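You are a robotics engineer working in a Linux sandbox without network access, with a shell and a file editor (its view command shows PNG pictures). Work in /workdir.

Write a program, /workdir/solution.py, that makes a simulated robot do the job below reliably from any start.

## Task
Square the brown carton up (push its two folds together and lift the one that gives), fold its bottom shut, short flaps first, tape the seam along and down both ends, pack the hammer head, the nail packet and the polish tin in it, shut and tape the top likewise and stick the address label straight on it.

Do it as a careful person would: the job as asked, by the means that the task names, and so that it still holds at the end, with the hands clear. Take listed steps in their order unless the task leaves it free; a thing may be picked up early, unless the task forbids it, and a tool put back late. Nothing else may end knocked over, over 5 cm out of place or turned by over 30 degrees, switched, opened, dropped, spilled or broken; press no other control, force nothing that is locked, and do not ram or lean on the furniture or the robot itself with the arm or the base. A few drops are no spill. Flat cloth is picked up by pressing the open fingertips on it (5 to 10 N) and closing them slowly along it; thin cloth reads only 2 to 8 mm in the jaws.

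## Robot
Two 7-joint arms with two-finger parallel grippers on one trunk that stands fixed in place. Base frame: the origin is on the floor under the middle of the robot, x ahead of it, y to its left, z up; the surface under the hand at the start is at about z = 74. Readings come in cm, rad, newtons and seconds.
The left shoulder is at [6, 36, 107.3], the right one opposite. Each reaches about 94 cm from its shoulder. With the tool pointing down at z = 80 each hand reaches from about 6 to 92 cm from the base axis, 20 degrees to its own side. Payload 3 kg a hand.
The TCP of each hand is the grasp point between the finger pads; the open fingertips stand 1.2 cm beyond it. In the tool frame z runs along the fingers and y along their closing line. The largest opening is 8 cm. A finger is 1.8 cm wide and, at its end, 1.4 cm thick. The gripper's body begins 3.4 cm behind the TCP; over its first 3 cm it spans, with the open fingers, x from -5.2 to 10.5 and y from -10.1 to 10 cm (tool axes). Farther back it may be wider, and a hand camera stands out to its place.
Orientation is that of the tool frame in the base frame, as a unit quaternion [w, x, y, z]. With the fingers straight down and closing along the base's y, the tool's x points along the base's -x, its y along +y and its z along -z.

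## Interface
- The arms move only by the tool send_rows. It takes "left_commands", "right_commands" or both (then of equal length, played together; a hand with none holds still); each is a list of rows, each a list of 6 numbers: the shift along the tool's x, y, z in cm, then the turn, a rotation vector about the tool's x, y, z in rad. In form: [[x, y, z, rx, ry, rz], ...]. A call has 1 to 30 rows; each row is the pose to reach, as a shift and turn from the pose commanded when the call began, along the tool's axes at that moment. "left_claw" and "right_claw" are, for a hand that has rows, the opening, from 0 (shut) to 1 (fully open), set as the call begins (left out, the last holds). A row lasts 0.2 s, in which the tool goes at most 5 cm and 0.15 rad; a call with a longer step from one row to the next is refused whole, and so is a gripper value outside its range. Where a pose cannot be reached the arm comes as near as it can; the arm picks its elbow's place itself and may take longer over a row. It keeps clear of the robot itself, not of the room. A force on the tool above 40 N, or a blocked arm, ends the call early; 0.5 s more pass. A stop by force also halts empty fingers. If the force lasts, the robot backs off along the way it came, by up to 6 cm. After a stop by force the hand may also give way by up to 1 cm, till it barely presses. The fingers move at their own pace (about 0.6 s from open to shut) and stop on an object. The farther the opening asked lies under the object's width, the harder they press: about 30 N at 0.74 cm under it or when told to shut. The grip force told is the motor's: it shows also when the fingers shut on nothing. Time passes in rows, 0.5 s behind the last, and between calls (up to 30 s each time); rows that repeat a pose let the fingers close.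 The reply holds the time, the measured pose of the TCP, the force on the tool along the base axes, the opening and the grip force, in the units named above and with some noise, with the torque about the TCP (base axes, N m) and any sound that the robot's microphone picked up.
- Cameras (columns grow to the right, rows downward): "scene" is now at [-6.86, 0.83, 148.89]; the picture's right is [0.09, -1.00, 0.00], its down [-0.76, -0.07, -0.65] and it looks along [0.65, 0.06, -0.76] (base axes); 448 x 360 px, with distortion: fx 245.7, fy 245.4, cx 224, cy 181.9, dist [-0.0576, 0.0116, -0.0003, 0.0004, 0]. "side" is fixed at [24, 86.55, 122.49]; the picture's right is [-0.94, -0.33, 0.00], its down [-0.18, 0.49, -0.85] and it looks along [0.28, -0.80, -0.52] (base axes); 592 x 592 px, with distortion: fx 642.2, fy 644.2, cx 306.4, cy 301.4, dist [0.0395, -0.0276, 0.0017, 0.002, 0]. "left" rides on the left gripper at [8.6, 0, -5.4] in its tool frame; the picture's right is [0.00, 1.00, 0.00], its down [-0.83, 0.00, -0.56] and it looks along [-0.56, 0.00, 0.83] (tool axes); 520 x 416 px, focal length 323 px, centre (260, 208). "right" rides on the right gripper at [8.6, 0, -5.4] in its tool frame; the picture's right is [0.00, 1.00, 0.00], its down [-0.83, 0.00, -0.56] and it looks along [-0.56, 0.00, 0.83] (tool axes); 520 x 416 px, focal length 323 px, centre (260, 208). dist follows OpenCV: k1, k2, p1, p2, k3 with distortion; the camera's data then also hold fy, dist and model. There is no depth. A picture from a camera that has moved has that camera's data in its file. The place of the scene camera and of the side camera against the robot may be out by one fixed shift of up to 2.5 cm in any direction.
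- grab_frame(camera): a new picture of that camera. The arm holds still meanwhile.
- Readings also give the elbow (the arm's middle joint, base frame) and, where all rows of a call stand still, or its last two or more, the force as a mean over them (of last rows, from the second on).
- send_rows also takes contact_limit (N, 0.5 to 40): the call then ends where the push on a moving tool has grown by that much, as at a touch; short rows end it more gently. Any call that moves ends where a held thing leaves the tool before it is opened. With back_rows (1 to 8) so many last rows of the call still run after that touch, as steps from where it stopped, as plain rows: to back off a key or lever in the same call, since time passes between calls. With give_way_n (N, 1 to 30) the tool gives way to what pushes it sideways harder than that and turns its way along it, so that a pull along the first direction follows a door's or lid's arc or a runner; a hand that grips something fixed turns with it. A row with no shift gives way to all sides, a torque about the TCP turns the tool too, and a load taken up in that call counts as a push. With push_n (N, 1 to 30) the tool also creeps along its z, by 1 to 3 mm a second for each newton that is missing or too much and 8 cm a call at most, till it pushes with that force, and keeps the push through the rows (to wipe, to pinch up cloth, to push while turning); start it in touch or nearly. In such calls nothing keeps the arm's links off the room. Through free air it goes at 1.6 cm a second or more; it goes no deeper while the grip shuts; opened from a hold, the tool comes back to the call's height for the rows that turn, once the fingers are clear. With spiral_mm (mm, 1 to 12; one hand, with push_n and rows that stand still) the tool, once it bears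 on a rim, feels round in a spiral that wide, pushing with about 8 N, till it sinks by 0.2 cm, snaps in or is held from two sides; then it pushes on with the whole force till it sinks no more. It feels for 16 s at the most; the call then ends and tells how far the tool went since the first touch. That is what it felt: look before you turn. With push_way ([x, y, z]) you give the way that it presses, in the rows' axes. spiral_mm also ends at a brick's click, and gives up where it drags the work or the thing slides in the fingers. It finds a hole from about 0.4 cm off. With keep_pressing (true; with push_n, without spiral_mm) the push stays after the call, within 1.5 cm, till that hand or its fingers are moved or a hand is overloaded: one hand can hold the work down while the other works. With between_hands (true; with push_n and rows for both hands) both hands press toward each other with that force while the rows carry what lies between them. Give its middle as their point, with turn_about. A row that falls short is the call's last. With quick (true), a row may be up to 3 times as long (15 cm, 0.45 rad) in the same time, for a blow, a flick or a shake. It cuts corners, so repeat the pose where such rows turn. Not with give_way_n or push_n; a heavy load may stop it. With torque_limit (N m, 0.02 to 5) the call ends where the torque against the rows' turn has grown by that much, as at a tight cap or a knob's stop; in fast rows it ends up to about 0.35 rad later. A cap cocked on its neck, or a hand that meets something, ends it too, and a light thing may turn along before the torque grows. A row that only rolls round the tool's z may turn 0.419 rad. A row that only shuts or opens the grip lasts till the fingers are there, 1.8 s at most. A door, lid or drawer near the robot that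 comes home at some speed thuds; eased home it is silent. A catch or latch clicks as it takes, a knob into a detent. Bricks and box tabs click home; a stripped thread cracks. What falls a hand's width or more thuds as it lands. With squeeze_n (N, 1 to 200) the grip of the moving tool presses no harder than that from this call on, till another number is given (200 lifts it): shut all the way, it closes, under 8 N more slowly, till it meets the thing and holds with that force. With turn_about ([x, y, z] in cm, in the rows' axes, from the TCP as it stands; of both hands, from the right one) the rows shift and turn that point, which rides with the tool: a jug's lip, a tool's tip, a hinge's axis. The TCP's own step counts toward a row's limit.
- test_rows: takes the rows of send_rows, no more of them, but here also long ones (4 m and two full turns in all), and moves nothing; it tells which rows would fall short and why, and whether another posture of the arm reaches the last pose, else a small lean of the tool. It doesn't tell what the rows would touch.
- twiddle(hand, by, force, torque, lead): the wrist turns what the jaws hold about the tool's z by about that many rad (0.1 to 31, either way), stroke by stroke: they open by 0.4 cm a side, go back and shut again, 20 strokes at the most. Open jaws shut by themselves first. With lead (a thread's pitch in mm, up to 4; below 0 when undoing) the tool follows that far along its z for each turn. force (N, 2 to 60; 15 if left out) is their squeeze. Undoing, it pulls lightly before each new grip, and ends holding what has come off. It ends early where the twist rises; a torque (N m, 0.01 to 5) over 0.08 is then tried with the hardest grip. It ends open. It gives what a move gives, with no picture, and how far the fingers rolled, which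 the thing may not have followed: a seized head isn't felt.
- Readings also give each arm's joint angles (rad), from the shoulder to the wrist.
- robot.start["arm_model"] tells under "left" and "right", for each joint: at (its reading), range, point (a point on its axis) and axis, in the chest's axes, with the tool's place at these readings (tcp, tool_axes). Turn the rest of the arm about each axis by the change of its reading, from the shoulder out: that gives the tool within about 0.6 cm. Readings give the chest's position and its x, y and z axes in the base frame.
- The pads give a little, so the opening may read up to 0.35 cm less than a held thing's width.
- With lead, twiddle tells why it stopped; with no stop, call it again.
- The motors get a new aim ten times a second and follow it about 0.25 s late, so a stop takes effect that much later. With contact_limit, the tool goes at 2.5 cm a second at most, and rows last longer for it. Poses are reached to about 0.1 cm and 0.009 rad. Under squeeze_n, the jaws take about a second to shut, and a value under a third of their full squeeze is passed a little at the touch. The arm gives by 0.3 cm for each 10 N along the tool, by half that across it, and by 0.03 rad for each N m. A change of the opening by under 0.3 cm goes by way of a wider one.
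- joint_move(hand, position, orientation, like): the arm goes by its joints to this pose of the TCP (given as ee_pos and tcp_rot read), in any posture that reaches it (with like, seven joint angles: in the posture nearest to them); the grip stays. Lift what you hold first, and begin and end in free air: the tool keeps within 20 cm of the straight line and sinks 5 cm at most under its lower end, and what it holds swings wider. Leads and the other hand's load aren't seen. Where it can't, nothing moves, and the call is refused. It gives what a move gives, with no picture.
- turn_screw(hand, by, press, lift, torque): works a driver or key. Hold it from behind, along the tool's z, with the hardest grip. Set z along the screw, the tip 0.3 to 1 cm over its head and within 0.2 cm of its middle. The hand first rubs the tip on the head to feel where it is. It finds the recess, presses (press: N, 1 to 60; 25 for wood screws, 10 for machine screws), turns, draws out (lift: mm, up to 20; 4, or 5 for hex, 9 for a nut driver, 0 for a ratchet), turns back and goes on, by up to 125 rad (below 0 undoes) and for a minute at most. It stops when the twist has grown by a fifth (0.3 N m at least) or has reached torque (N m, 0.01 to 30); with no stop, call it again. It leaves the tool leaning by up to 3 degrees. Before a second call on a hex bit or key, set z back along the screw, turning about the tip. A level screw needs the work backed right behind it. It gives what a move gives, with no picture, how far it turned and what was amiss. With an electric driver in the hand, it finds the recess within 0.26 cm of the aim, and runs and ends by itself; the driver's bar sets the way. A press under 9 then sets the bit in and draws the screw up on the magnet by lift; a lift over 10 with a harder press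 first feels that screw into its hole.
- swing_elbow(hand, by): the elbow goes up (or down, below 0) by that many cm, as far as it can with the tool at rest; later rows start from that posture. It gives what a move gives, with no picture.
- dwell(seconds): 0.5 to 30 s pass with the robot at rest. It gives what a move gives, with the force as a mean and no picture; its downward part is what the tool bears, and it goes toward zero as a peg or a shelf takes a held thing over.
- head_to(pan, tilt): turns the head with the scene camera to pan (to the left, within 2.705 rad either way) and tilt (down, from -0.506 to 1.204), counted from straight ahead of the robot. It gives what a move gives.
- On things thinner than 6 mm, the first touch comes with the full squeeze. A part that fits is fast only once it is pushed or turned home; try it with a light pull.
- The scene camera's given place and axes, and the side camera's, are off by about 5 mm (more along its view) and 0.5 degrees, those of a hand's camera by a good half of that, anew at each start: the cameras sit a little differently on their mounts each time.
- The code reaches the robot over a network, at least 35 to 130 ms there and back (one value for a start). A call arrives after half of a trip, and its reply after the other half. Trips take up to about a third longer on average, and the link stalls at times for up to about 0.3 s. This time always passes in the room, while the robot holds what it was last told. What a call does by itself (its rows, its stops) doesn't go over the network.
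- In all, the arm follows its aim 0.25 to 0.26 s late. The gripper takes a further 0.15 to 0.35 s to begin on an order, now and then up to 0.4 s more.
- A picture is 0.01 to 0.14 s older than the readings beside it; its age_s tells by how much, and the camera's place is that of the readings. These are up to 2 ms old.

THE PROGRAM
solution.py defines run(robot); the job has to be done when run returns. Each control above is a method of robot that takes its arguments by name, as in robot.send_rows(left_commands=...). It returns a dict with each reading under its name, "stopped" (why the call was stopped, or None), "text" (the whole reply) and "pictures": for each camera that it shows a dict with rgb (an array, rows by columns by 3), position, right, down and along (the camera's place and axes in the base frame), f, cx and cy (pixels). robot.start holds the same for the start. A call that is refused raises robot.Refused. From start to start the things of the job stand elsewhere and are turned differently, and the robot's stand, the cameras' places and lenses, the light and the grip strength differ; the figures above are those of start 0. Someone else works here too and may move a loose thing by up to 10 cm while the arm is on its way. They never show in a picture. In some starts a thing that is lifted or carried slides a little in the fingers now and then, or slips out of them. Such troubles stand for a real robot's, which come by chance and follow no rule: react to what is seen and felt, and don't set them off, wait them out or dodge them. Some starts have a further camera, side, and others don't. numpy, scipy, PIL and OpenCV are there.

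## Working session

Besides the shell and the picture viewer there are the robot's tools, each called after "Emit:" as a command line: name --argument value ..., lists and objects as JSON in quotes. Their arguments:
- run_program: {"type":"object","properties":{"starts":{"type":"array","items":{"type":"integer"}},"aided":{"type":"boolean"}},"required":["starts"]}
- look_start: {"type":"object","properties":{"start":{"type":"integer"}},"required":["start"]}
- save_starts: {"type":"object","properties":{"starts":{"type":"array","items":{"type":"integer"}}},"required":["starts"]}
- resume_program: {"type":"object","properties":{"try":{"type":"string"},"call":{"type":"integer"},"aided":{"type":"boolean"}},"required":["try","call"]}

Start 0 reads:
time_s: 0.0
left_ee_pos: [43.6, 38.27, 106.48]
left_tcp_rot: [0.0, 0.0, 1.0, 0.0]
left_ft_force: [0.7, -0.8, 0.5]
left_ft_torque: [0.01, 0.01, -0.01]
left_grip_width: 7.99
left_grasp_force: 0.2
left_joint angles: [-0.101, -0.524, 0.04, 2.606, 0.023, 1.059, -0.079]
left_elbow: [-2.66, 34.92, 138.85]
right_ee_pos: [55.84, -1.86, 100.7]
right_tcp_rot: [0.0, 0.0, 1.0, 0.0]
right_ft_force: [0.1, 0.2, 0.1]
right_ft_torque: [0.02, -0.01, 0.01]
right_grip_width: 8.03
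right_grasp_force: 0.1
right_joint angles: [0.515, 0.23, 0.091, 1.939, -0.024, 0.974, 0.618]
right_elbow: [19.01, -27.83, 136.17]
chest position: [0.01, -0.01, 107.31]
chest axes: [[1.0, 0.0, 0.0], [0.0, 1.0, 0.0], [0.0, 0.0, 1.0]]
head pan, tilt: [0.087, 0.867]
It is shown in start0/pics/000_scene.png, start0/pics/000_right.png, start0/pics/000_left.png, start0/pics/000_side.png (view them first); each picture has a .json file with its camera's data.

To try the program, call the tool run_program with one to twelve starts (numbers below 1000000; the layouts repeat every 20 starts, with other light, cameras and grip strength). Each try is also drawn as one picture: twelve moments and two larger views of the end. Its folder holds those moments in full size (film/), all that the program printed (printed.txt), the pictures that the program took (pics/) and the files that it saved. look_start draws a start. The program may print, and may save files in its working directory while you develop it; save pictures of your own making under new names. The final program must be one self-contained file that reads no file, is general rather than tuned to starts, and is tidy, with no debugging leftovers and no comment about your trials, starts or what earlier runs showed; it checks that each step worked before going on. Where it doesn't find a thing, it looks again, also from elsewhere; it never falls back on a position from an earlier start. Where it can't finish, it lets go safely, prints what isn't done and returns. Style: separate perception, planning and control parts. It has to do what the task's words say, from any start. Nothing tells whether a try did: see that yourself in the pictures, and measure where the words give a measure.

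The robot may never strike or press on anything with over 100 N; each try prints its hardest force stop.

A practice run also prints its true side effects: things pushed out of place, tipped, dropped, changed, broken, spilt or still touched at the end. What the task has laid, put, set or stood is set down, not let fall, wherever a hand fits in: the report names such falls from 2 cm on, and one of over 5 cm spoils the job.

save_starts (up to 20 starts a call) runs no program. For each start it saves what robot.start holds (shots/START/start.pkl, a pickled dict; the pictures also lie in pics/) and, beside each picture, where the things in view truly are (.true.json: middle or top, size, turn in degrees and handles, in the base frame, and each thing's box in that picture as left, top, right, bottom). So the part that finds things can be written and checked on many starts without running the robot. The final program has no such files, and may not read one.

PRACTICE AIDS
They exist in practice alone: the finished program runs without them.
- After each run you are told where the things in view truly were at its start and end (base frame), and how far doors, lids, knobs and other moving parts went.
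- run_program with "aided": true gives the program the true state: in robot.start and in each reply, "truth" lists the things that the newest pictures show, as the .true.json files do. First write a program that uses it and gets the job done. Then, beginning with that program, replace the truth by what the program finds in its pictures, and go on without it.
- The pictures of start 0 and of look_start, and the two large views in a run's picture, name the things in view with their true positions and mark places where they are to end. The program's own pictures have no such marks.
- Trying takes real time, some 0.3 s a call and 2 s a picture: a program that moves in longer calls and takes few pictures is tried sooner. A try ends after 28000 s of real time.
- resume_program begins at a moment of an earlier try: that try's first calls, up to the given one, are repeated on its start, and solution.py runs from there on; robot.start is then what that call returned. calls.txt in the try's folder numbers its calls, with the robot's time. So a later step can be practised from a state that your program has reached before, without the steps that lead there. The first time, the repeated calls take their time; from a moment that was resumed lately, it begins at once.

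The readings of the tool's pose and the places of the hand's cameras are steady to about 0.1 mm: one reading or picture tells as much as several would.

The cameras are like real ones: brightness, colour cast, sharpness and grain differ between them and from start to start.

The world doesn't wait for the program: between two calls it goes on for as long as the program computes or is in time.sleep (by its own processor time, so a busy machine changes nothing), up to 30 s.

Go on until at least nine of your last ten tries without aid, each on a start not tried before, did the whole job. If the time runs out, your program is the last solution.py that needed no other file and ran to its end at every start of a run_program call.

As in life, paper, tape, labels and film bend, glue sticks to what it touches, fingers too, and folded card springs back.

```bash
cd /workdir; ls -laR . | head -50; cat start0/pics/*.json; nproc; free -g; python3 -V
```

```text
.:
total 16
drwxr-xr-x  4 agent agent 4096 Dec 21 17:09 .
drwxr-xr-x 22 root  root  4096 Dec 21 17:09 ..
drwxr-xr-x  2 agent agent 4096 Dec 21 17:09 pics
drwxr-xr-x  3 agent agent 4096 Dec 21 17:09 start0

./pics:
total 8
drwxr-xr-x 2 agent agent 4096 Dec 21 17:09 .
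drwxr-xr-x 4 agent agent 4096 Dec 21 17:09 ..

./start0:
total 12
drwxr-xr-x 3 agent agent 4096 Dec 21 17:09 .
drwxr-xr-x 4 agent agent 4096 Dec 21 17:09 ..
drwxr-xr-x 2 agent agent 4096 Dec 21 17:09 pics

./start0/pics:
total 1232
drwxr-xr-x 2 agent agent   4096 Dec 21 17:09 .
drwxr-xr-x 3 agent agent   4096 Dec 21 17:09 ..
-rw-r--r-- 1 agent agent    193 Jan  1  1970 000_left.json
-rw-r--r-- 1 agent agent 268168 Jan  1  1970 000_left.png
-rw-r--r-- 1 agent agent    195 Jan  1  1970 000_right.json
-rw-r--r-- 1 agent agent 257595 Jan  1  1970 000_right.png
-rw-r--r-- 1 agent agent    272 Jan  1  1970 000_scene.json
-rw-r--r-- 1 agent agent 234840 Jan  1  1970 000_scene.png
-rw-r--r-- 1 agent agent    273 Jan  1  1970 000_side.json
-rw-r--r-- 1 agent agent 469610 Jan  1  1970 000_side.png
{"position": [35.01, 38.22, 111.99], "right": [0.001, 1.0, -0.0004], "down": [0.8263, -0.0006, 0.5632], "along": [0.5632, -0.001, -0.8263], "f": 323.0, "cx": 260.0, "cy": 208.0, "age_s": 0.124}{"position": [47.26, -1.89, 106.19], "right": [0.0011, 1.0, -0.0007], "down": [0.8263, -0.0005, 0.5633], "along": [0.5633, -0.0013, -0.8263], "f": 323.0, "cx": 260.0, "cy": 208.0, "age_s": 0.114}{"position": [-6.86, 0.83, 148.89], "right": [0.0866, -0.9962, 0.0], "down": [-0.7593, -0.066, -0.6474], "along": [0.645, 0.0561, -0.7621], "f": 245.7, "cx": 224.0, "cy": 181.9, "fy": 245.4, "dist": [-0.0576, 0.0116, -0.0003, 0.0004, 0], "model": "radial", "age_s": 0.125}{"position": [24.0, 86.55, 122.49], "right": [-0.9426, -0.3341, 0.0], "down": [-0.1752, 0.4944, -0.8514], "along": [0.2844, -0.8025, -0.5246], "f": 642.2, "cx": 306.4, "cy": 301.4, "fy": 644.2, "dist": [0.0395, -0.0276, 0.0017, 0.002, 0], "model": "radial", "age_s": 0.123}2
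               total        used        free      shared  buff/cache   available
Mem:               3           0           3           0           0           3
Swap:              0           0           0
Python 3.13.15
```

View /workdir/start0/pics/000_scene.png

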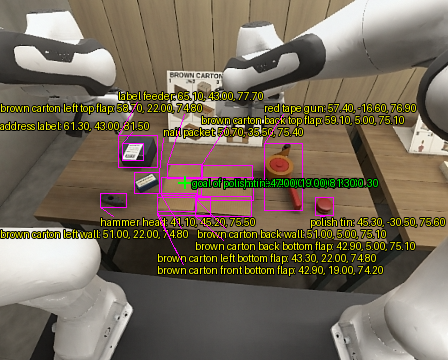

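View /workdir/start0/pics/000_side.png

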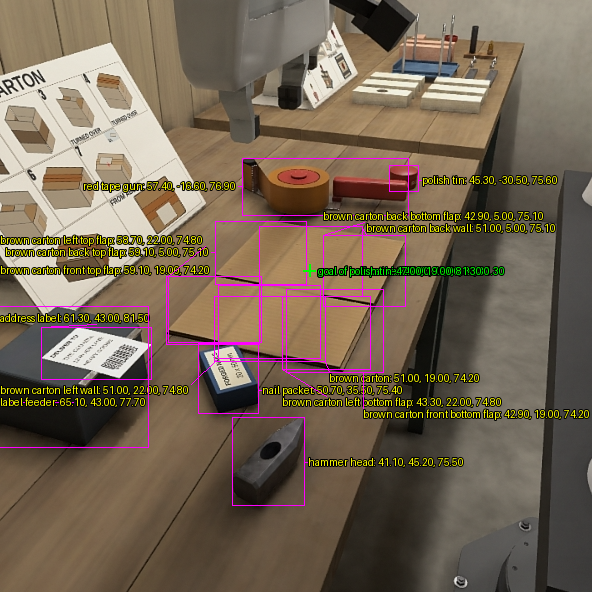

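View /workdir/start0/pics/000_right.png

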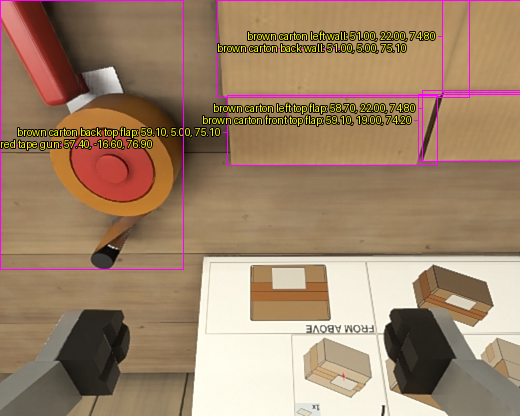

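View /workdir/start0/pics/000_left.png

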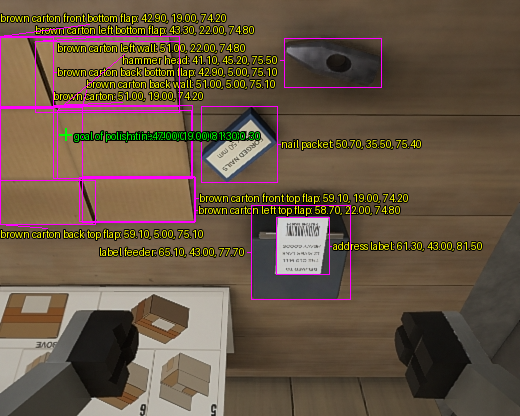

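Emit:
save_starts --starts '[0,1,2,3,4,5,6,7,8,9,10,11,12,13,14,15,16,17,18,19]'

```text
shots/0: start.pkl, pics/000_scene.true.json, pics/000_right.true.json, pics/000_left.true.json, pics/000_side.true.json
shots/1: start.pkl, pics/000_scene.true.json, pics/000_right.true.json, pics/000_left.true.json, pics/000_side.true.json
shots/2: start.pkl, pics/000_scene.true.json, pics/000_right.true.json, pics/000_left.true.json, pics/000_side.true.json
shots/3: start.pkl, pics/000_scene.true.json, pics/000_right.true.json, pics/000_left.true.json, pics/000_side.true.json
shots/4: start.pkl, pics/000_scene.true.json, pics/000_right.true.json, pics/000_left.true.json, pics/000_side.true.json
shots/5: start.pkl, pics/000_scene.true.json, pics/000_right.true.json, pics/000_left.true.json, pics/000_side.true.json
shots/6: start.pkl, pics/000_scene.true.json, pics/000_right.true.json, pics/000_left.true.json, pics/000_side.true.json
shots/7: start.pkl, pics/000_scene.true.json, pics/000_right.true.json, pics/000_left.true.json, pics/000_side.true.json
shots/8: start.pkl, pics/000_scene.true.json, pics/000_right.true.json, pics/000_left.true.json, pics/000_side.true.json
shots/9: start.pkl, pics/000_scene.true.json, pics/000_right.true.json, pics/000_left.true.json, pics/000_side.true.json
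shots/10: start.pkl, pics/000_scene.true.json, pics/000_right.true.json, pics/000_left.true.json, pics/000_side.true.json
shots/11: start.pkl, pics/000_scene.true.json, pics/000_right.true.json, pics/000_left.true.json, pics/000_side.true.json
shots/12: start.pkl, pics/000_scene.true.json, pics/000_right.true.json, pics/000_left.true.json, pics/000_side.true.json
shots/13: start.pkl, pics/000_scene.true.json, pics/000_right.true.json, pics/000_left.true.json, pics/000_side.true.json
shots/14: start.pkl, pics/000_scene.true.json, pics/000_right.true.json, pics/000_left.true.json, pics/000_side.true.json
shots/15: start.pkl, pics/000_scene.true.json, pics/000_right.true.json, pics/000_left.true.json, pics/000_side.true.json
shots/16: start.pkl, pics/000_scene.true.json, pics/000_right.true.json, pics/000_left.true.json, pics/000_side.true.json
shots/17: start.pkl, pics/000_scene.true.json, pics/000_right.true.json, pics/000_left.true.json, pics/000_side.true.json
shots/18: start.pkl, pics/000_scene.true.json, pics/000_right.true.json, pics/000_left.true.json, pics/000_side.true.json
shots/19: start.pkl, pics/000_scene.true.json, pics/000_right.true.json, pics/000_left.true.json, pics/000_side.true.json
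```

```bash
cd /workdir; ls -R shots/0 shots/1; python3 -c "
import pickle,json
d=pickle.load(open('shots/0/start.pkl','rb'))
for k,v in d.items():
    if k=='pictures':
        for c,p in v.items(): print(c,{a:(b if a!='rgb' else b.shape) for a,b in p.items()})
    else: print(k,':',v)
"; cat shots/0/pics/000_side.true.json
```

```text
shots/0:
pics
start.pkl

shots/0/pics:
000_left.json
000_left.png
000_left.true.json
000_right.json
000_right.png
000_right.true.json
000_scene.json
000_scene.png
000_scene.true.json
000_side.json
000_side.png
000_side.true.json

shots/1:
pics
start.pkl

shots/1/pics:
000_left.json
000_left.png
000_left.true.json
000_right.json
000_right.png
000_right.true.json
000_scene.json
000_scene.png
000_scene.true.json
000_side.json
000_side.png
000_side.true.json
stopped : None
text : time_s: 0.0
left_ee_pos: [43.6, 38.27, 106.48]
left_tcp_rot: [0.0, 0.0, 1.0, 0.0]
left_ft_force: [0.7, -0.8, 0.5]
left_ft_torque: [0.01, 0.01, -0.01]
left_grip_width: 7.99
left_grasp_force: 0.2
left_joint angles: [-0.101, -0.524, 0.04, 2.606, 0.023, 1.059, -0.079]
left_elbow: [-2.66, 34.92, 138.85]
right_ee_pos: [55.84, -1.86, 100.7]
right_tcp_rot: [0.0, 0.0, 1.0, 0.0]
right_ft_force: [0.1, 0.2, 0.1]
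right_ft_torque: [0.02, -0.01, 0.01]
right_grip_width: 8.03
right_grasp_force: 0.1
right_joint angles: [0.515, 0.23, 0.091, 1.939, -0.024, 0.974, 0.618]
right_elbow: [19.01, -27.83, 136.17]
chest position: [0.01, -0.01, 107.31]
chest axes: [[1.0, 0.0, 0.0], [0.0, 1.0, 0.0], [0.0, 0.0, 1.0]]
head pan, tilt: [0.087, 0.867]
time_s : 0.0
left_ee_pos : [43.6, 38.27, 106.48]
left_tcp_rot : [0.0, 0.0, 1.0, 0.0]
left_ft_force : [0.7, -0.8, 0.5]
left_ft_torque : [0.01, 0.01, -0.01]
left_grip_width : 7.99
left_grasp_force : 0.2
left_joint angles : [-0.101, -0.524, 0.04, 2.606, 0.023, 1.059, -0.079]
left_elbow : [-2.66, 34.92, 138.85]
right_ee_pos : [55.84, -1.86, 100.7]
right_tcp_rot : [0.0, 0.0, 1.0, 0.0]
right_ft_force : [0.1, 0.2, 0.1]
right_ft_torque : [0.02, -0.01, 0.01]
right_grip_width : 8.03
right_grasp_force : 0.1
right_joint angles : [0.515, 0.23, 0.091, 1.939, -0.024, 0.974, 0.618]
right_elbow : [19.01, -27.83, 136.17]
chest position : [0.01, -0.01, 107.31]
chest axes : [[1.0, 0.0, 0.0], [0.0, 1.0, 0.0], [0.0, 0.0, 1.0]]
head pan, tilt : [0.087, 0.867]
scene {'position': array([ -6.86,   0.83, 148.89]), 'right': array([ 0.0866, -0.9962,  0.    ]), 'down': array([-0.7593, -0.066 , -0.6474]), 'along': array([ 0.645 ,  0.0561, -0.7621]), 'f': 245.7, 'cx': 224.0, 'cy': 181.9, 'fy': 245.4, 'dist': array([-0.0576,  0.0116, -0.0003,  0.0004,  0.    ]), 'model': 'radial', 'age_s': 0.125, 'rgb': (360, 448, 3)}
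right {'position': array([ 47.26,  -1.89, 106.19]), 'right': array([ 1.1e-03,  1.0e+00, -7.0e-04]), 'down': array([ 8.263e-01, -5.000e-04,  5.633e-01]), 'along': array([ 0.5633, -0.0013, -0.8263]), 'f': 323.0, 'cx': 260.0, 'cy': 208.0, 'age_s': 0.114, 'rgb': (416, 520, 3)}
left {'position': array([ 35.01,  38.22, 111.99]), 'right': array([ 1.e-03,  1.e+00, -4.e-04]), 'down': array([ 8.263e-01, -6.000e-04,  5.632e-01]), 'along': array([ 0.5632, -0.001 , -0.8263]), 'f': 323.0, 'cx': 260.0, 'cy': 208.0, 'age_s': 0.124, 'rgb': (416, 520, 3)}
side {'position': array([ 24.  ,  86.55, 122.49]), 'right': array([-0.9426, -0.3341,  0.    ]), 'down': array([-0.1752,  0.4944, -0.8514]), 'along': array([ 0.2844, -0.8025, -0.5246]), 'f': 642.2, 'cx': 306.4, 'cy': 301.4, 'fy': 644.2, 'dist': array([ 0.0395, -0.0276,  0.0017,  0.002 ,  0.    ]), 'model': 'radial', 'age_s': 0.123, 'rgb': (592, 592, 3)}
arm_model : {'left': {'at': [-0.10193, -0.52377, 0.03927, 2.60647, 0.02269, 1.05872, -0.07889], 'range': [[-2.86234, 2.86234], [-1.72788, 1.72788], [-2.86234, 2.86234], [0.10472, 3.03687], [-2.86234, 2.86234], [-0.57596, 3.12414], [-3.64774, 2.07694]], 'point': [[6.0, 36.0, 0.0], [6.0, 36.0, 0.0], [-9.72, 34.39, 27.36], [-2.59, 34.8, 31.49], [34.82, 37.57, 19.86], [34.82, 37.57, 19.86], [43.6, 38.26, 9.16]], 'axis': [[0.0, 0.0, -1.0], [-0.1018, 0.9948, 0.0], [0.4976, 0.0509, -0.8659], [-0.0678, 0.9975, 0.0197], [-0.869, -0.0687, 0.4901], [-0.0789, 0.9969, 0.0], [0.0, 0.0, 1.0]], 'slides': [False, False, False, False, False, False, False], 'tcp': [43.6, 38.26, -0.84], 'tool_axes': [[-1.0, -0.0001, 0.0], [-0.0001, 1.0, 0.0], [0.0, 0.0, -1.0]]}, 'right': {'at': [0.5147, 0.23038, 0.09111, 1.93889, -0.02513, 0.9732, 0.6175], 'range': [[-2.86234, 2.86234], [-1.72788, 1.72788], [-2.86234, 2.86234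], [0.10472, 3.03687], [-2.86234, 2.86234], [-0.57596, 3.12414], [-3.64774, 2.07694]], 'point': [[6.0, -36.0, 0.0], [6.0, -36.0, 0.0], [12.28, -32.45, 30.76], [18.88, -27.86, 28.89], [48.66, -6.95, 14.1], [48.66, -6.95, 14.1], [55.84, -1.86, 3.41]], 'axis': [[0.0, 0.0, 1.0], [-0.4923, 0.8704, 0.0], [0.1988, 0.1125, 0.9736], [-0.5673, 0.8232, 0.0208], [0.6741, 0.4787, -0.5626], [-0.579, 0.8153, 0.0], [0.0001, 0.0001, -1.0]], 'slides': [False, False, False, False, False, False, False], 'tcp': [55.84, -1.86, -6.59], 'tool_axes': [[-1.0, -0.0001, -0.0001], [-0.0001, 1.0, 0.0001], [0.0001, 0.0001, -1.0]]}}
{"time_s": 0.0, "things": [{"name": "brown carton", "centre": [51.0, 19.0, 74.2], "size": [20.0, 9.1, 0.4], "yaw": -90.0, "tilt": 0, "foot_top_z": [74.0, 74.3], "box": [214, 296, 325, 361]}, {"name": "hammer head", "centre": [41.1, 45.2, 75.5], "size": [9.5, 3.0, 3.0], "yaw": -103.0, "tilt": 0, "foot_top_z": [74.0, 77.0], "box": [232, 417, 304, 505]}, {"name": "brown carton inside", "top": [47.0, 19.0, 81.3], "size": [18.8, 12.8], "yaw": -90.0}, {"name": "nail packet", "centre": [50.7, 35.5, 75.4], "size": [8.0, 4.5, 2.8], "yaw": -49.0, "tilt": 0, "foot_top_z": [74.0, 76.8], "box": [198, 343, 258, 413]}, {"name": "polish tin", "centre": [45.3, -30.5, 75.6], "size": [5.4, 5.4, 3.2], "yaw": -61.0, "tilt": 0, "foot_top_z": [74.0, 77.2], "box": [389, 165, 418, 191]}, {"name": "address label", "centre": [61.3, 43.0, 81.5], "size": [5.8, 9.0, 0.0], "yaw": -90.0, "tilt": 0, "foot_top_z": [81.4, 81.6], "box": [41, 327, 151, 379]}, {"name": "brown carton back top flap", "centre": [59.1, 5.0, 75.1], "handles": [[61.9, 5.0, 75.1]], "moves": "turns", "axis": [0.0, 1.0, 0.0], "pivot": [55.6, 5.0, 75.1], "now": 0.0, "shut_open": [90.0, 0.0], "box": [215, 221, 306, 284]}, {"name": "brown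 carton back wall", "centre": [51.0, 5.0, 75.1], "moves": "turns", "axis": [-1.0, 0.0, 0.0], "pivot": [51.0, -5.0, 74.9], "now": 178.0, "shut_open": [90.0, 0.0], "box": [259, 226, 362, 296]}, {"name": "red tape gun", "centre": [57.4, -16.6, 76.9], "size": [30.7, 12.5, 5.8], "yaw": 10.0, "tilt": 0, "foot_top_z": [74.0, 79.8], "handles": [[48.5, -19.9, 76.9]], "box": [242, 158, 408, 215]}, {"name": "brown carton back bottom flap", "centre": [42.9, 5.0, 75.1], "handles": [[40.1, 1.8, 75.1]], "moves": "turns", "axis": [0.0, -1.0, 0.0], "pivot": [46.4, 5.0, 75.1], "now": 0.0, "shut_open": [90.0, 0.0], "box": [323, 235, 405, 306]}, {"name": "brown carton front top flap", "centre": [59.1, 19.0, 74.2], "handles": [[61.9, 19.0, 74.2]], "moves": "turns", "axis": [0.0, -1.0, 0.0], "pivot": [55.6, 19.0, 74.2], "now": 0.0, "shut_open": [90.0, 0.0], "box": [166, 276, 259, 344]}, {"name": "brown carton left top flap", "centre": [58.7, 22.0, 74.8], "handles": [[61.5, 22.0, 74.8]], "moves": "turns", "axis": [0.0, 1.0, -0.03], "pivot": [55.2, 22.0, 74.8], "now": 0.0, "shut_open": [90.0, 0.0], "box": [168, 276, 261, 342]}, {"name": "brown carton left wall", "centre": [51.0, 22.0, 74.8], "moves": "turns", "axis": [-1.0, 0.0, 0.0], "pivot": [51.0, 15.0, 74.9], "now": 2.0, "shut_open": [90.0, 0.0], "box": [218, 285, 320, 358]}, {"name": "brown carton left bottom flap", "centre": [43.3, 22.0, 74.8], "handles": [[40.5, 19.8, 74.9]], "moves": "turns", "axis": [0.0, -1.0, 0.03], "pivot": [46.8, 22.0, 74.8], "now": 0.0, "shut_open": [90.0, 0.0], "box": [282, 296, 370, 369]}, {"name": "brown carton front bottom flap", "centre": [42.9, 19.0, 74.2], "handles": [[40.1, 22.2, 74.2]], "moves": "turns", "axis": [0.0, 1.0, 0.0], "pivot": [46.4, 19.0, 74.2], "now": 0.0, "shut_open": [90.0, 0.0], "box": [286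, 289, 383, 372]}, {"name": "label feeder", "centre": [65.1, 43.0, 77.7], "size": [12.0, 11.8, 7.5], "yaw": -90.0, "tilt": 0, "foot_top_z": [74.0, 81.5], "box": [-1, 306, 148, 447]}]}
```

```bash
cd /workdir; mkdir -p tmp; python3 -c "
import pickle,json,glob
for s in range(20):
    th={}
    for f in glob.glob(f'shots/{s}/pics/*.true.json'):
        for t in json.load(open(f))['things']: th[t['name']]=t
    d=pickle.load(open(f'shots/{s}/start.pkl','rb'))
    print(s, list(d['pictures']), d['left_ee_pos'], d['right_ee_pos'], d['head pan, tilt'], d['chest position'])
    for n in ['brown carton','brown carton inside','red tape gun','hammer head','nail packet','polish tin','address label','label feeder']:
        t=th.get(n)
        if t: print('    ',n,t.get('centre',t.get('top')),t['size'],t['yaw'],t.get('handles',''))
    o=[n for n in th if not n.startswith('brown carton') and n not in ['red tape gun','hammer head','nail packet','polish tin','address label','label feeder']]
    if o: print('    other',o)
" | head -120
```

```text
0 ['scene', 'right', 'left', 'side'] [43.6, 38.27, 106.48] [55.84, -1.86, 100.7] [0.087, 0.867] [0.01, -0.01, 107.31]
     brown carton [51.0, 19.0, 74.2] [20.0, 9.1, 0.4] -90.0 
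     brown carton inside [47.0, 19.0, 81.3] [18.8, 12.8] -90.0 
     red tape gun [57.4, -16.6, 76.9] [30.7, 12.5, 5.8] 10.0 [[48.5, -19.9, 76.9]]
     hammer head [41.1, 45.2, 75.5] [9.5, 3.0, 3.0] -103.0 
     nail packet [50.7, 35.5, 75.4] [8.0, 4.5, 2.8] -49.0 
     polish tin [45.3, -30.5, 75.6] [5.4, 5.4, 3.2] -61.0 
     address label [61.3, 43.0, 81.5] [5.8, 9.0, 0.0] -90.0 
     label feeder [65.1, 43.0, 77.7] [12.0, 11.8, 7.5] -90.0 
1 ['scene', 'right', 'left', 'side'] [39.29, 40.36, 99.57] [57.08, 3.65, 103.21] [0.164, 0.918] [-0.02, -0.02, 107.29]
     brown carton [53.3, 20.2, 74.2] [20.0, 9.1, 0.4] -109.0 
     brown carton inside [49.6, 21.5, 81.3] [18.8, 12.8] -109.0 
     red tape gun [52.4, -16.6, 76.9] [30.7, 12.5, 5.8] 10.0 [[43.5, -19.9, 76.9]]
     hammer head [37.8, 51.4, 75.5] [9.5, 3.0, 3.0] 45.0 
     nail packet [39.7, 41.4, 75.4] [8.0, 4.5, 2.8] 92.0 
     polish tin [43.8, -34.0, 75.6] [5.4, 5.4, 3.2] -21.0 
     address label [56.3, 43.0, 81.5] [5.8, 9.0, 0.0] -90.0 
     label feeder [60.1, 43.0, 77.7] [12.0, 11.8, 7.5] -90.0 
    other ['leaflet']
2 ['scene', 'right', 'left', 'side'] [46.42, 38.91, 105.59] [68.16, -2.07, 101.6] [0.065, 0.859] [-0.01, 0.0, 107.29]
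     brown carton [51.8, 13.1, 74.2] [20.0, 9.1, 0.4] -85.0 
     brown carton inside [47.8, 12.7, 81.3] [18.8, 12.8] -85.0 
     red tape gun [62.4, -21.6, 76.9] [30.7, 12.5, 5.8] 10.0 [[53.5, -24.9, 76.9]]
     hammer head [43.3, 37.7, 75.5] [9.5, 3.0, 3.0] -65.0 
     nail packet [52.8, 40.8, 75.4] [8.0, 4.5, 2.8] -106.0 
     polish tin [55.4, -39.0, 75.6] [5.4, 5.4, 3.2] 10.0 
     address label [62.0, 38.4, 81.5] [5.8, 9.0, 0.0] -93.0 
     label feeder [65.8, 38.2, 77.7] [12.0, 11.8, 7.5] -93.0 
    other ['leaflet']
3 ['scene', 'right', 'left', 'side'] [56.35, 31.73, 101.74] [52.92, -11.13, 106.85] [-0.12, 0.904] [0.0, 0.01, 107.3]
     brown carton [53.9, 8.7, 74.2] [20.0, 9.1, 0.4] -58.0 
     brown carton inside [50.5, 6.6, 81.3] [18.8, 12.8] -58.0 
     red tape gun [57.4, -26.6, 76.9] [30.7, 12.5, 5.8] 10.0 [[48.5, -29.9, 76.9]]
     hammer head [56.1, 37.5, 75.5] [9.5, 3.0, 3.0] 76.0 
     nail packet [43.3, 29.8, 75.4] [8.0, 4.5, 2.8] -48.0 
     polish tin [42.1, -49.7, 75.6] [5.4, 5.4, 3.2] -179.0 
     address label [62.7, 34.2, 81.5] [5.8, 9.0, 0.0] -90.0 
     label feeder [66.5, 34.3, 77.7] [12.0, 11.8, 7.5] -90.0 
4 ['scene', 'right', 'left', 'side'] [45.52, 44.81, 102.09] [48.3, -4.46, 99.63] [0.222, 0.899] [0.02, -0.0, 107.3]
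     brown carton [41.3, 15.0, 74.2] [20.0, 9.1, 0.4] -60.0 
     brown carton inside [37.9, 13.0, 81.3] [18.8, 12.8] -60.0 
     red tape gun [52.4, -16.6, 76.9] [30.7, 12.5, 5.8] 10.0 [[43.5, -19.9, 76.9]]
     hammer head [46.4, 55.5, 75.5] [9.5, 3.0, 3.0] 118.0 
     nail packet [44.0, 38.1, 75.4] [8.0, 4.5, 2.8] -124.0 
     polish tin [59.6, -31.9, 75.6] [5.4, 5.4, 3.2] 51.0 
     address label [57.1, 40.0, 81.5] [5.8, 9.0, 0.0] -106.0 
     label feeder [60.7, 38.9, 77.7] [12.0, 11.8, 7.5] -106.0 
5 ['scene', 'right', 'left', 'side'] [39.69, 43.9, 98.91] [40.88, 3.87, 106.29] [0.096, 0.792] [-0.02, 0.01, 107.31]
     brown carton [56.0, 24.0, 74.2] [20.0, 9.1, 0.4] -90.0 
     brown carton inside [52.0, 24.0, 81.3] [18.8, 12.8] -90.0 
     red tape gun [62.4, -11.6, 76.9] [30.7, 12.5, 5.8] 10.0 [[53.5, -14.9, 76.9]]
     hammer head [73.4, 35.5, 75.5] [9.5, 3.0, 3.0] -160.0 
     nail packet [56.1, 49.8, 75.4] [8.0, 4.5, 2.8] 142.0 
     polish tin [55.4, -30.3, 75.6] [5.4, 5.4, 3.2] -51.0 
     address label [66.3, 48.0, 81.5] [5.8, 9.0, 0.0] -90.0 
     label feeder [70.1, 48.0, 77.7] [12.0, 11.8, 7.5] -90.0 
6 ['scene', 'right', 'left', 'side'] [38.39, 55.13, 99.0] [47.78, 8.34, 103.62] [0.14, 0.93] [-0.02, -0.01, 107.29]
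     brown carton [36.9, 21.8, 74.2] [20.0, 9.1, 0.4] -63.0 
     brown carton inside [33.4, 20.0, 81.3] [18.8, 12.8] -63.0 
     red tape gun [47.4, -11.6, 76.9] [30.7, 12.5, 5.8] 10.0 [[38.5, -14.9, 76.9]]
     hammer head [42.8, 55.1, 75.5] [9.5, 3.0, 3.0] 115.0 
     nail packet [44.6, 40.7, 75.4] [8.0, 4.5, 2.8] -75.0 
     polish tin [34.3, -32.4, 75.6] [5.4, 5.4, 3.2] 46.0 
     address label [53.7, 49.3, 81.5] [5.8, 9.0, 0.0] -79.0 
     label feeder [57.4, 50.0, 77.7] [12.0, 11.8, 7.5] -79.0 
7 ['scene', 'right', 'left', 'side'] [48.96, 26.04, 107.27] [62.4, -11.83, 99.16] [-0.086, 0.939] [0.02, -0.01, 107.31]
     brown carton [44.4, 1.1, 74.2] [20.0, 9.1, 0.4] -115.0 
     brown carton inside [40.8, 2.8, 81.3] [18.8, 12.8] -115.0 
     red tape gun [52.4, -26.6, 76.9] [30.7, 12.5, 5.8] 10.0 [[43.5, -29.9, 76.9]]
     hammer head [45.6, 39.5, 75.5] [9.5, 3.0, 3.0] 4.0 
     nail packet [41.5, 25.5, 75.4] [8.0, 4.5, 2.8] -142.0 
     polish tin [39.0, -41.7, 75.6] [5.4, 5.4, 3.2] 47.0 
     address label [57.1, 26.5, 81.5] [5.8, 9.0, 0.0] -110.0 
     label feeder [60.7, 25.2, 77.7] [12.0, 11.8, 7.5] -110.0 
    other ['leaflet']
8 ['scene', 'right', 'left', 'side'] [46.08, 29.83, 98.95] [58.3, -2.95, 108.3] [0.059, 0.813] [0.02, 0.01, 107.3]
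     brown carton inside [65.3, 13.6, 81.3] [18.8, 12.8] -178.0 
     red tape gun [62.4, -16.6, 76.9] [30.7, 12.5, 5.8] 10.0 [[53.5, -19.9, 76.9]]
     hammer head [52.2, 46.8, 75.5] [9.5, 3.0, 3.0] -155.0 
     nail packet [47.7, 34.7, 75.4] [8.0, 4.5, 2.8] 12.0 
     polish tin [62.5, -35.2, 75.6] [5.4, 5.4, 3.2] -135.0 
     address label [64.7, 42.7, 81.5] [5.8, 9.0, 0.0] -59.0 
     label feeder [67.9, 44.7, 77.7] [12.0, 11.8, 7.5] -59.0 
9 ['scene', 'right', 'left', 'side'] [44.24, 50.52, 99.22] [51.67, 1.8, 99.6] [0.176, 0.906] [-0.0, -0.01, 107.29]
     brown carton [51.0, 19.0, 74.2] [20.0, 9.1, 0.4] -90.0 
     brown carton inside [47.0, 19.0, 81.3] [18.8, 12.8] -90.0 
     red tape gun [57.4, -16.6, 76.9] [30.7, 12.5, 5.8] 10.0 [[48.5, -19.9, 76.9]]
     hammer head [37.1, 41.7, 75.5] [9.5, 3.0, 3.0] -105.0 
     nail packet [50.7, 42.7, 75.4] [8.0, 4.5, 2.8] 149.0 
     polish tin [36.3, -18.7, 75.6] [5.4, 5.4, 3.2] 102.0 
     address label [61.3, 43.0, 81.5] [5.8, 9.0, 0.0] -90.0 
     label feeder [65.1, 43.0, 77.7] [12.0, 11.8, 7.5] -90.0 
10 ['scene', 'right', 'left', 'side'] [45.7, 32.32, 103.94] [66.72, -13.94, 101.05] [0.0, 0.787] [0.0, 0.0, 107.3]
     brown carton [61.7, 11.2, 74.2] [20.0, 9.1, 0.4] -67.0 
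     brown carton inside [58.0, 9.7, 81.3] [18.8, 12.8] -67.0 
     red tape gun [72.4, -21.6, 76.9] [30.7, 12.5, 5.8] 10.0 [[63.5, -24.9, 76.9]]
     hammer head [55.9, 28.2, 75.5] [9.5, 3.0, 3.0] -169.0 
     nail packet [64.5, 40.1, 75.4] [8.0, 4.5, 2.8] 154.0 
     polish tin [60.2, -40.2, 75.6] [5.4, 5.4, 3.2] -24.0 
     address label [80.0, 39.0, 81.5] [5.8, 9.0, 0.0] -86.0 
11 ['scene', 'right', 'left', 'side'] [44.17, 28.44, 104.77] [47.87, -7.95, 103.22] [-0.031, 0.901] [-0.0, 0.0, 107.31]
     brown carton inside [53.5, 9.1, 81.3] [18.8, 12.8] -153.0 
     red tape gun [52.4, -26.6, 76.9] [30.7, 12.5, 5.8] 10.0 [[43.5, -29.9, 76.9]]
     hammer head [37.8, 30.5, 75.5] [9.5, 3.0, 3.0] -101.0 
     nail packet [44.6, 41.5, 75.4] [8.0, 4.5, 2.8] 58.0 
     polish tin [48.7, -43.9, 75.6] [5.4, 5.4, 3.2] -70.0 
     address label [56.3, 33.0, 81.5] [5.8, 9.0, 0.0] -90.0 
     label feeder [60.1, 33.0, 77.7] [12.0, 11.8, 7.5] -90.0 
12 ['scene', 'right', 'left', 'side'] [39.36, 39.61, 107.21] [61.97, -2.07, 101.91] [-0.019, 0.995] [0.01, -0.0, 107.29]
     brown carton [38.1, 10.9, 74.2] [20.0, 9.1, 0.4] -68.0 
     brown carton inside [34.5, 9.4, 81.3] [18.8, 12.8] -68.0 
     red tape gun [47.4, -21.6, 76.9] [30.7, 12.5, 5.8] 10.0 [[38.5, -24.9, 76.9]]
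     hammer head [29.8, 37.6, 75.5] [9.5, 3.0, 3.0] -22.0 
     nail packet [40.5, 38.9, 75.4] [8.0, 4.5, 2.8] -82.0 
     polish tin [42.2, -39.0, 75.6] [5.4, 5.4, 3.2] -160.0 
     address label [47.5, 32.0, 81.5] [5.8, 9.0, 0.0] -87.0 
     label feeder [51.3, 32.2, 77.7] [12.0, 11.8, 7.5] -87.0 
    other ['leaflet']
13 ['scene', 'right', 'left', 'side'] [46.77, 42.28, 108.19] [53.97, -1.77, 108.18] [0.075, 1.018] [0.01, -0.02, 107.31]
     brown carton [43.8, 7.4, 74.2] [20.0, 9.1, 0.4] -115.0 
```

```bash
cd /workdir; python3 -c "
import pickle,cv2,numpy as np
ims=[]
for s in range(20):
    d=pickle.load(open(f'shots/{s}/start.pkl','rb'))
    im=d['pictures']['scene']['rgb']
    im=cv2.resize(im,(448,360))[40:290].copy()
    cv2.putText(im,str(s),(5,20),0,0.7,(255,255,0),2)
    ims.append(im)
M=np.vstack([np.hstack(ims[i*4:i*4+4]) for i in range(5)])
cv2.imwrite('tmp/m.png',M[...,::-1])
"
```

```text
(no output)
```

View /workdir/tmp/m.png

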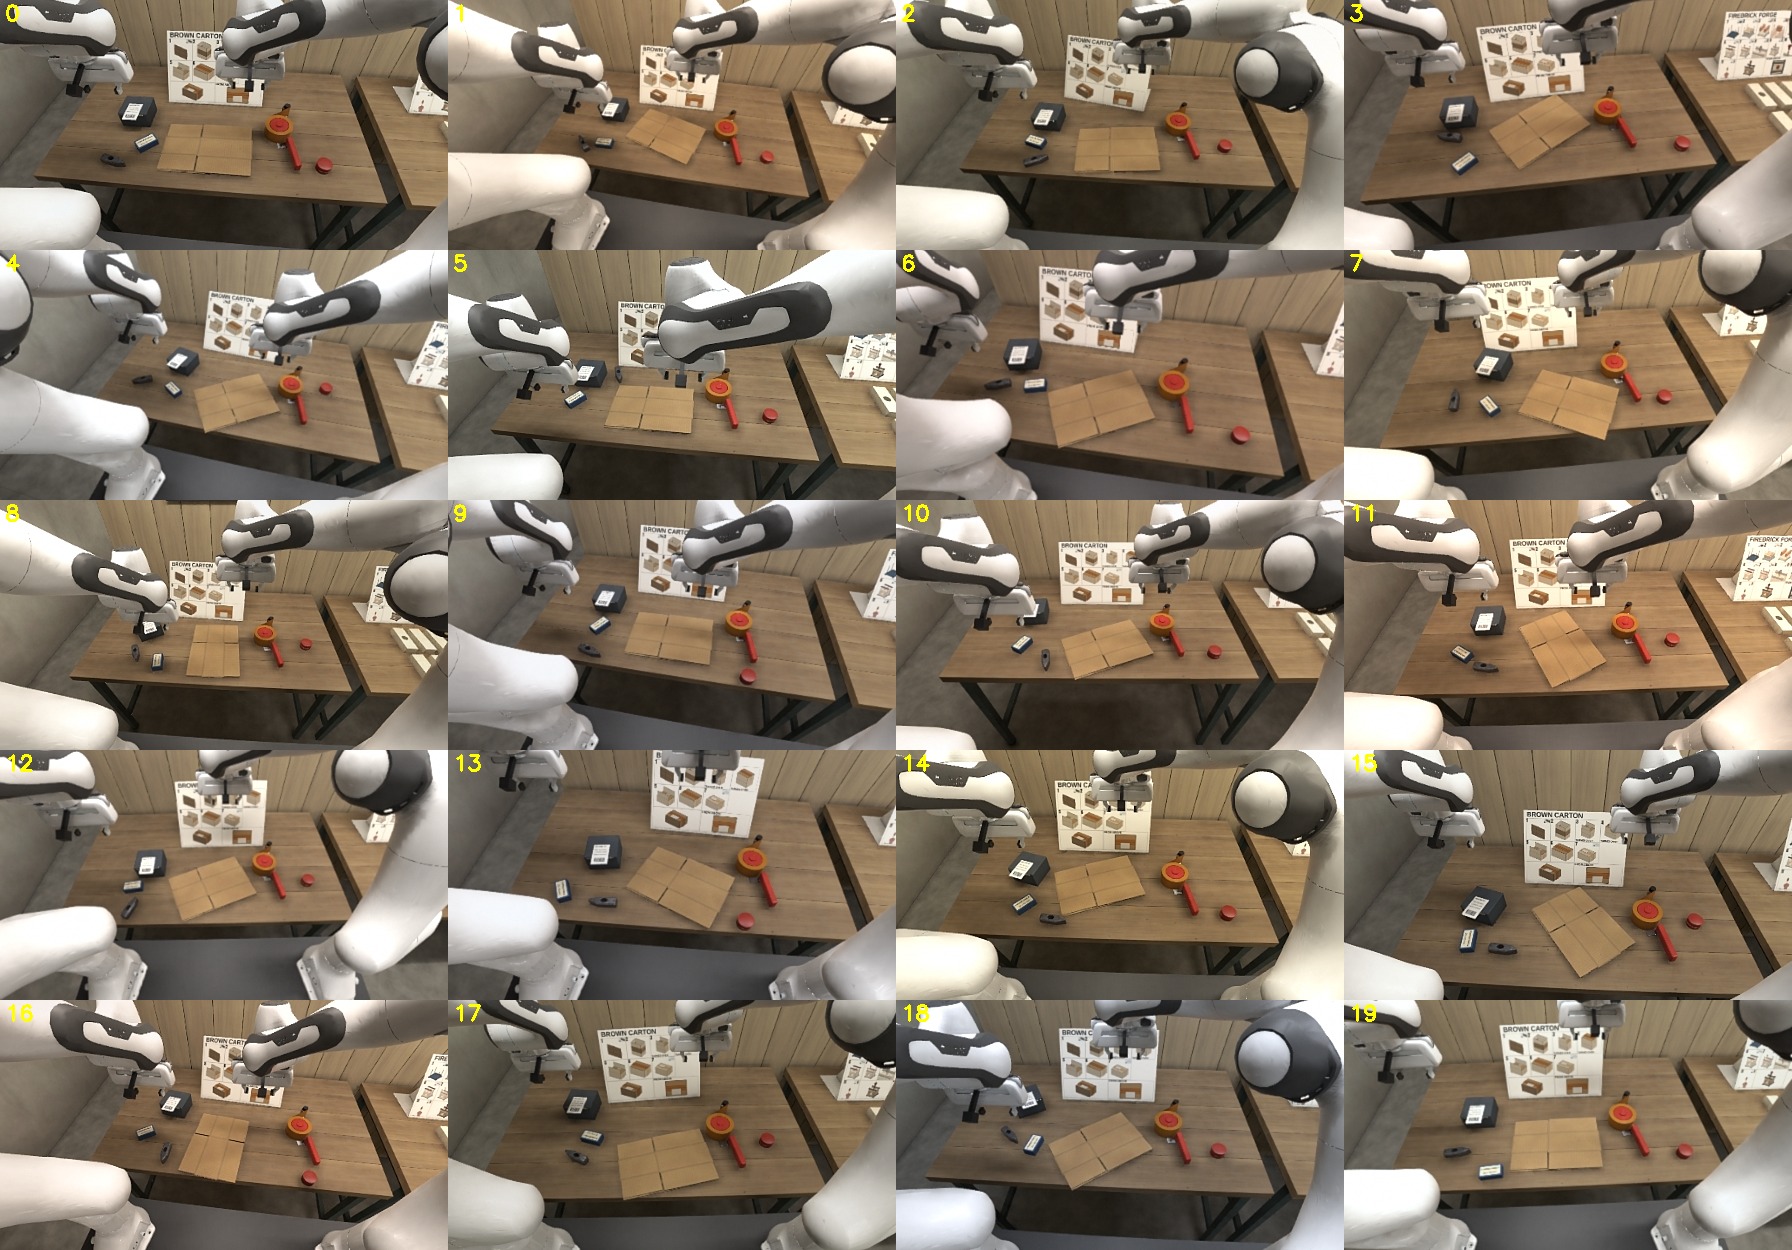

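```bash
cd /workdir; cat > tmp/truth.py <<'E'
import pickle,json,glob
def truth(s):
    th={}
    for f in glob.glob(f'/workdir/shots/{s}/pics/*.true.json'):
        for t in json.load(open(f))['things']: th[t['name']]=t
    return th
E
cd tmp; python3 -c "
from truth import *
import numpy as np
for s in range(20):
    th=truth(s)
    def g(n):
        t=th.get(n)
        return '--' if not t else '%5.1f %5.1f %4d'%(*t.get('centre',t.get('top'))[:2],t['yaw'])
    bw=th.get('brown carton back wall'); lw=th.get('brown carton left wall')
    print('%2d'%s,'|'.join(g(n) for n in ['brown carton inside','red tape gun','hammer head','nail packet','polish tin','label feeder','leaflet']), lw and lw['pivot'][:2])
print(truth(1)['leaflet'])
print(sorted(set(n for s in range(20) for n in truth(s))))
"
```

```text
 0  47.0  19.0  -90| 57.4 -16.6   10| 41.1  45.2 -103| 50.7  35.5  -49| 45.3 -30.5  -61| 65.1  43.0  -90|-- [51.0, 15.0]
 1  49.6  21.5 -109| 52.4 -16.6   10| 37.8  51.4   45| 39.7  41.4   92| 43.8 -34.0  -21| 60.1  43.0  -90| 80.9  12.0  -90 None
 2  47.8  12.7  -85| 62.4 -21.6   10| 43.3  37.7  -65| 52.8  40.8 -106| 55.4 -39.0   10| 65.8  38.2  -93| 89.9  13.5 -102 [52.1, 9.1]
 3  50.5   6.6  -58| 57.4 -26.6   10| 56.1  37.5   76| 43.3  29.8  -48| 42.1 -49.7 -179| 66.5  34.3  -90|-- [56.0, 5.3]
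 4  37.9  13.0  -60| 52.4 -16.6   10| 46.4  55.5  118| 44.0  38.1 -124| 59.6 -31.9   51| 60.7  38.9 -106|-- [43.3, 11.5]
 5  52.0  24.0  -90| 62.4 -11.6   10| 73.4  35.5 -160| 56.1  49.8  142| 55.4 -30.3  -51| 70.1  48.0  -90|-- [56.0, 20.0]
 6  33.4  20.0  -63| 47.4 -11.6   10| 42.8  55.1  115| 44.6  40.7  -75| 34.3 -32.4   46| 57.4  50.0  -79|-- [38.7, 18.2]
 7  40.8   2.8 -115| 52.4 -26.6   10| 45.6  39.5    4| 41.5  25.5 -142| 39.0 -41.7   47| 60.7  25.2 -110| 81.4   9.6  -89 [42.7, -2.5]
 8  65.3  13.6 -178| 62.4 -16.6   10| 52.2  46.8 -155| 47.7  34.7   12| 62.5 -35.2 -135| 67.9  44.7  -59|-- None
 9  47.0  19.0  -90| 57.4 -16.6   10| 37.1  41.7 -105| 50.7  42.7  149| 36.3 -18.7  102| 65.1  43.0  -90|-- [51.0, 15.0]
10  58.0   9.7  -67| 72.4 -21.6   10| 55.9  28.2 -169| 64.5  40.1  154| 60.2 -40.2  -24|--|-- [63.2, 7.5]
11  53.5   9.1 -153| 52.4 -26.6   10| 37.8  30.5 -101| 44.6  41.5   58| 48.7 -43.9  -70| 60.1  33.0  -90|-- [51.8, 3.8]
12  34.5   9.4  -68| 47.4 -21.6   10| 29.8  37.6  -22| 40.5  38.9  -82| 42.2 -39.0 -160| 51.3  32.2  -87| 75.1  -0.9  -90 [39.6, 7.2]
13  40.2   9.0 -115| 47.4 -26.6   10| 30.0  27.4   92| 33.5  43.0 -155| 26.4 -21.0 -164| 50.2  31.2  -84| 77.1  -5.7  -93 [42.1, 3.7]
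14  46.8  16.7  -71|--| 34.3  25.9  -97| 40.7  38.7  -44| 39.0 -38.5  136| 57.0  40.6 -107| 82.1  10.5  -91 [51.9, 14.3]
15  49.9   6.6 -144| 47.4 -26.6   10| 34.8  25.1  -94| 37.5  38.0 -172| 49.3 -43.0 -146| 51.3  35.8 -107| 77.4   2.3  -91 [48.9, 1.0]
16  51.8  13.8  173| 52.4 -26.6   10| 36.5  31.6 -180| 46.3  44.0  -56| 31.4 -27.2   16| 63.8  33.9 -100|-- [47.4, 10.4]
17  31.6   7.6  -78| 47.4 -21.6   10| 38.9  34.8   63| 47.8  30.4   73| 44.8 -38.1 -171| 64.0  36.9  -96| 79.7   7.0  -85 [36.3, 4.5]
18  42.7  15.0  -56| 57.4 -16.6   10| 53.1  47.6 -130| 48.8  36.8  -11| 49.3 -33.3  -55|--| 86.7  10.5  -90 [48.2, 14.0]
19  37.0   9.0  -90| 47.4 -26.6   10| 37.8  39.3  -84| 28.9  25.2  -84| 34.0 -46.2   94| 55.1  33.0  -90| 75.9   2.0  -90 [41.0, 5.0]
{'name': 'leaflet', 'centre': [80.9, 12.0, 87.3], 'size': [42.0, 19.3, 26.5], 'yaw': -90.0, 'tilt': 0, 'foot_top_z': [74.0, 100.5], 'box': [0, 314, 222, 416]}
['address label', 'brown carton', 'brown carton back bottom flap', 'brown carton back top flap', 'brown carton back wall', 'brown carton front bottom flap', 'brown carton front top flap', 'brown carton inside', 'brown carton left bottom flap', 'brown carton left top flap', 'brown carton left wall', 'brown carton right bottom flap', 'brown carton right top flap', 'brown carton right wall', 'hammer head', 'label feeder', 'leaflet', 'nail packet', 'polish tin', 'red tape gun']
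```

Emit:
look_start --start 8

```text
time_s: 0.0
left_ee_pos: [46.08, 29.83, 98.95]
left_tcp_rot: [0.0, 0.0, 1.0, 0.0]
left_ft_force: [0.2, 0.7, -0.4]
left_ft_torque: [0.01, 0.0, 0.0]
left_grip_width: 7.99
left_grasp_force: 0.0
left_joint angles: [0.072, -0.314, 0.084, 2.637, 0.035, 0.817, 0.127]
left_elbow: [3.93, 35.58, 139.94]
right_ee_pos: [58.3, -2.95, 108.3]
right_tcp_rot: [0.0, 0.0, 1.0, 0.0]
right_ft_force: [0.0, -1.2, -0.2]
right_ft_torque: [0.0, 0.0, -0.02]
right_grip_width: 8.02
right_grasp_force: 0.1
right_joint angles: [0.478, 0.206, 0.093, 1.77, -0.021, 1.166, 0.576]
right_elbow: [18.72, -28.38, 136.48]
chest position: [0.02, 0.01, 107.3]
chest axes: [[1.0, 0.0004, 0.0], [-0.0004, 1.0, 0.0], [0.0, 0.0, 1.0]]
head pan, tilt: [0.059, 0.813]
pictures: runs/002_start8/pics/000_scene.png, runs/002_start8/pics/000_right.png, runs/002_start8/pics/000_left.png, runs/002_start8/pics/000_side.png
```

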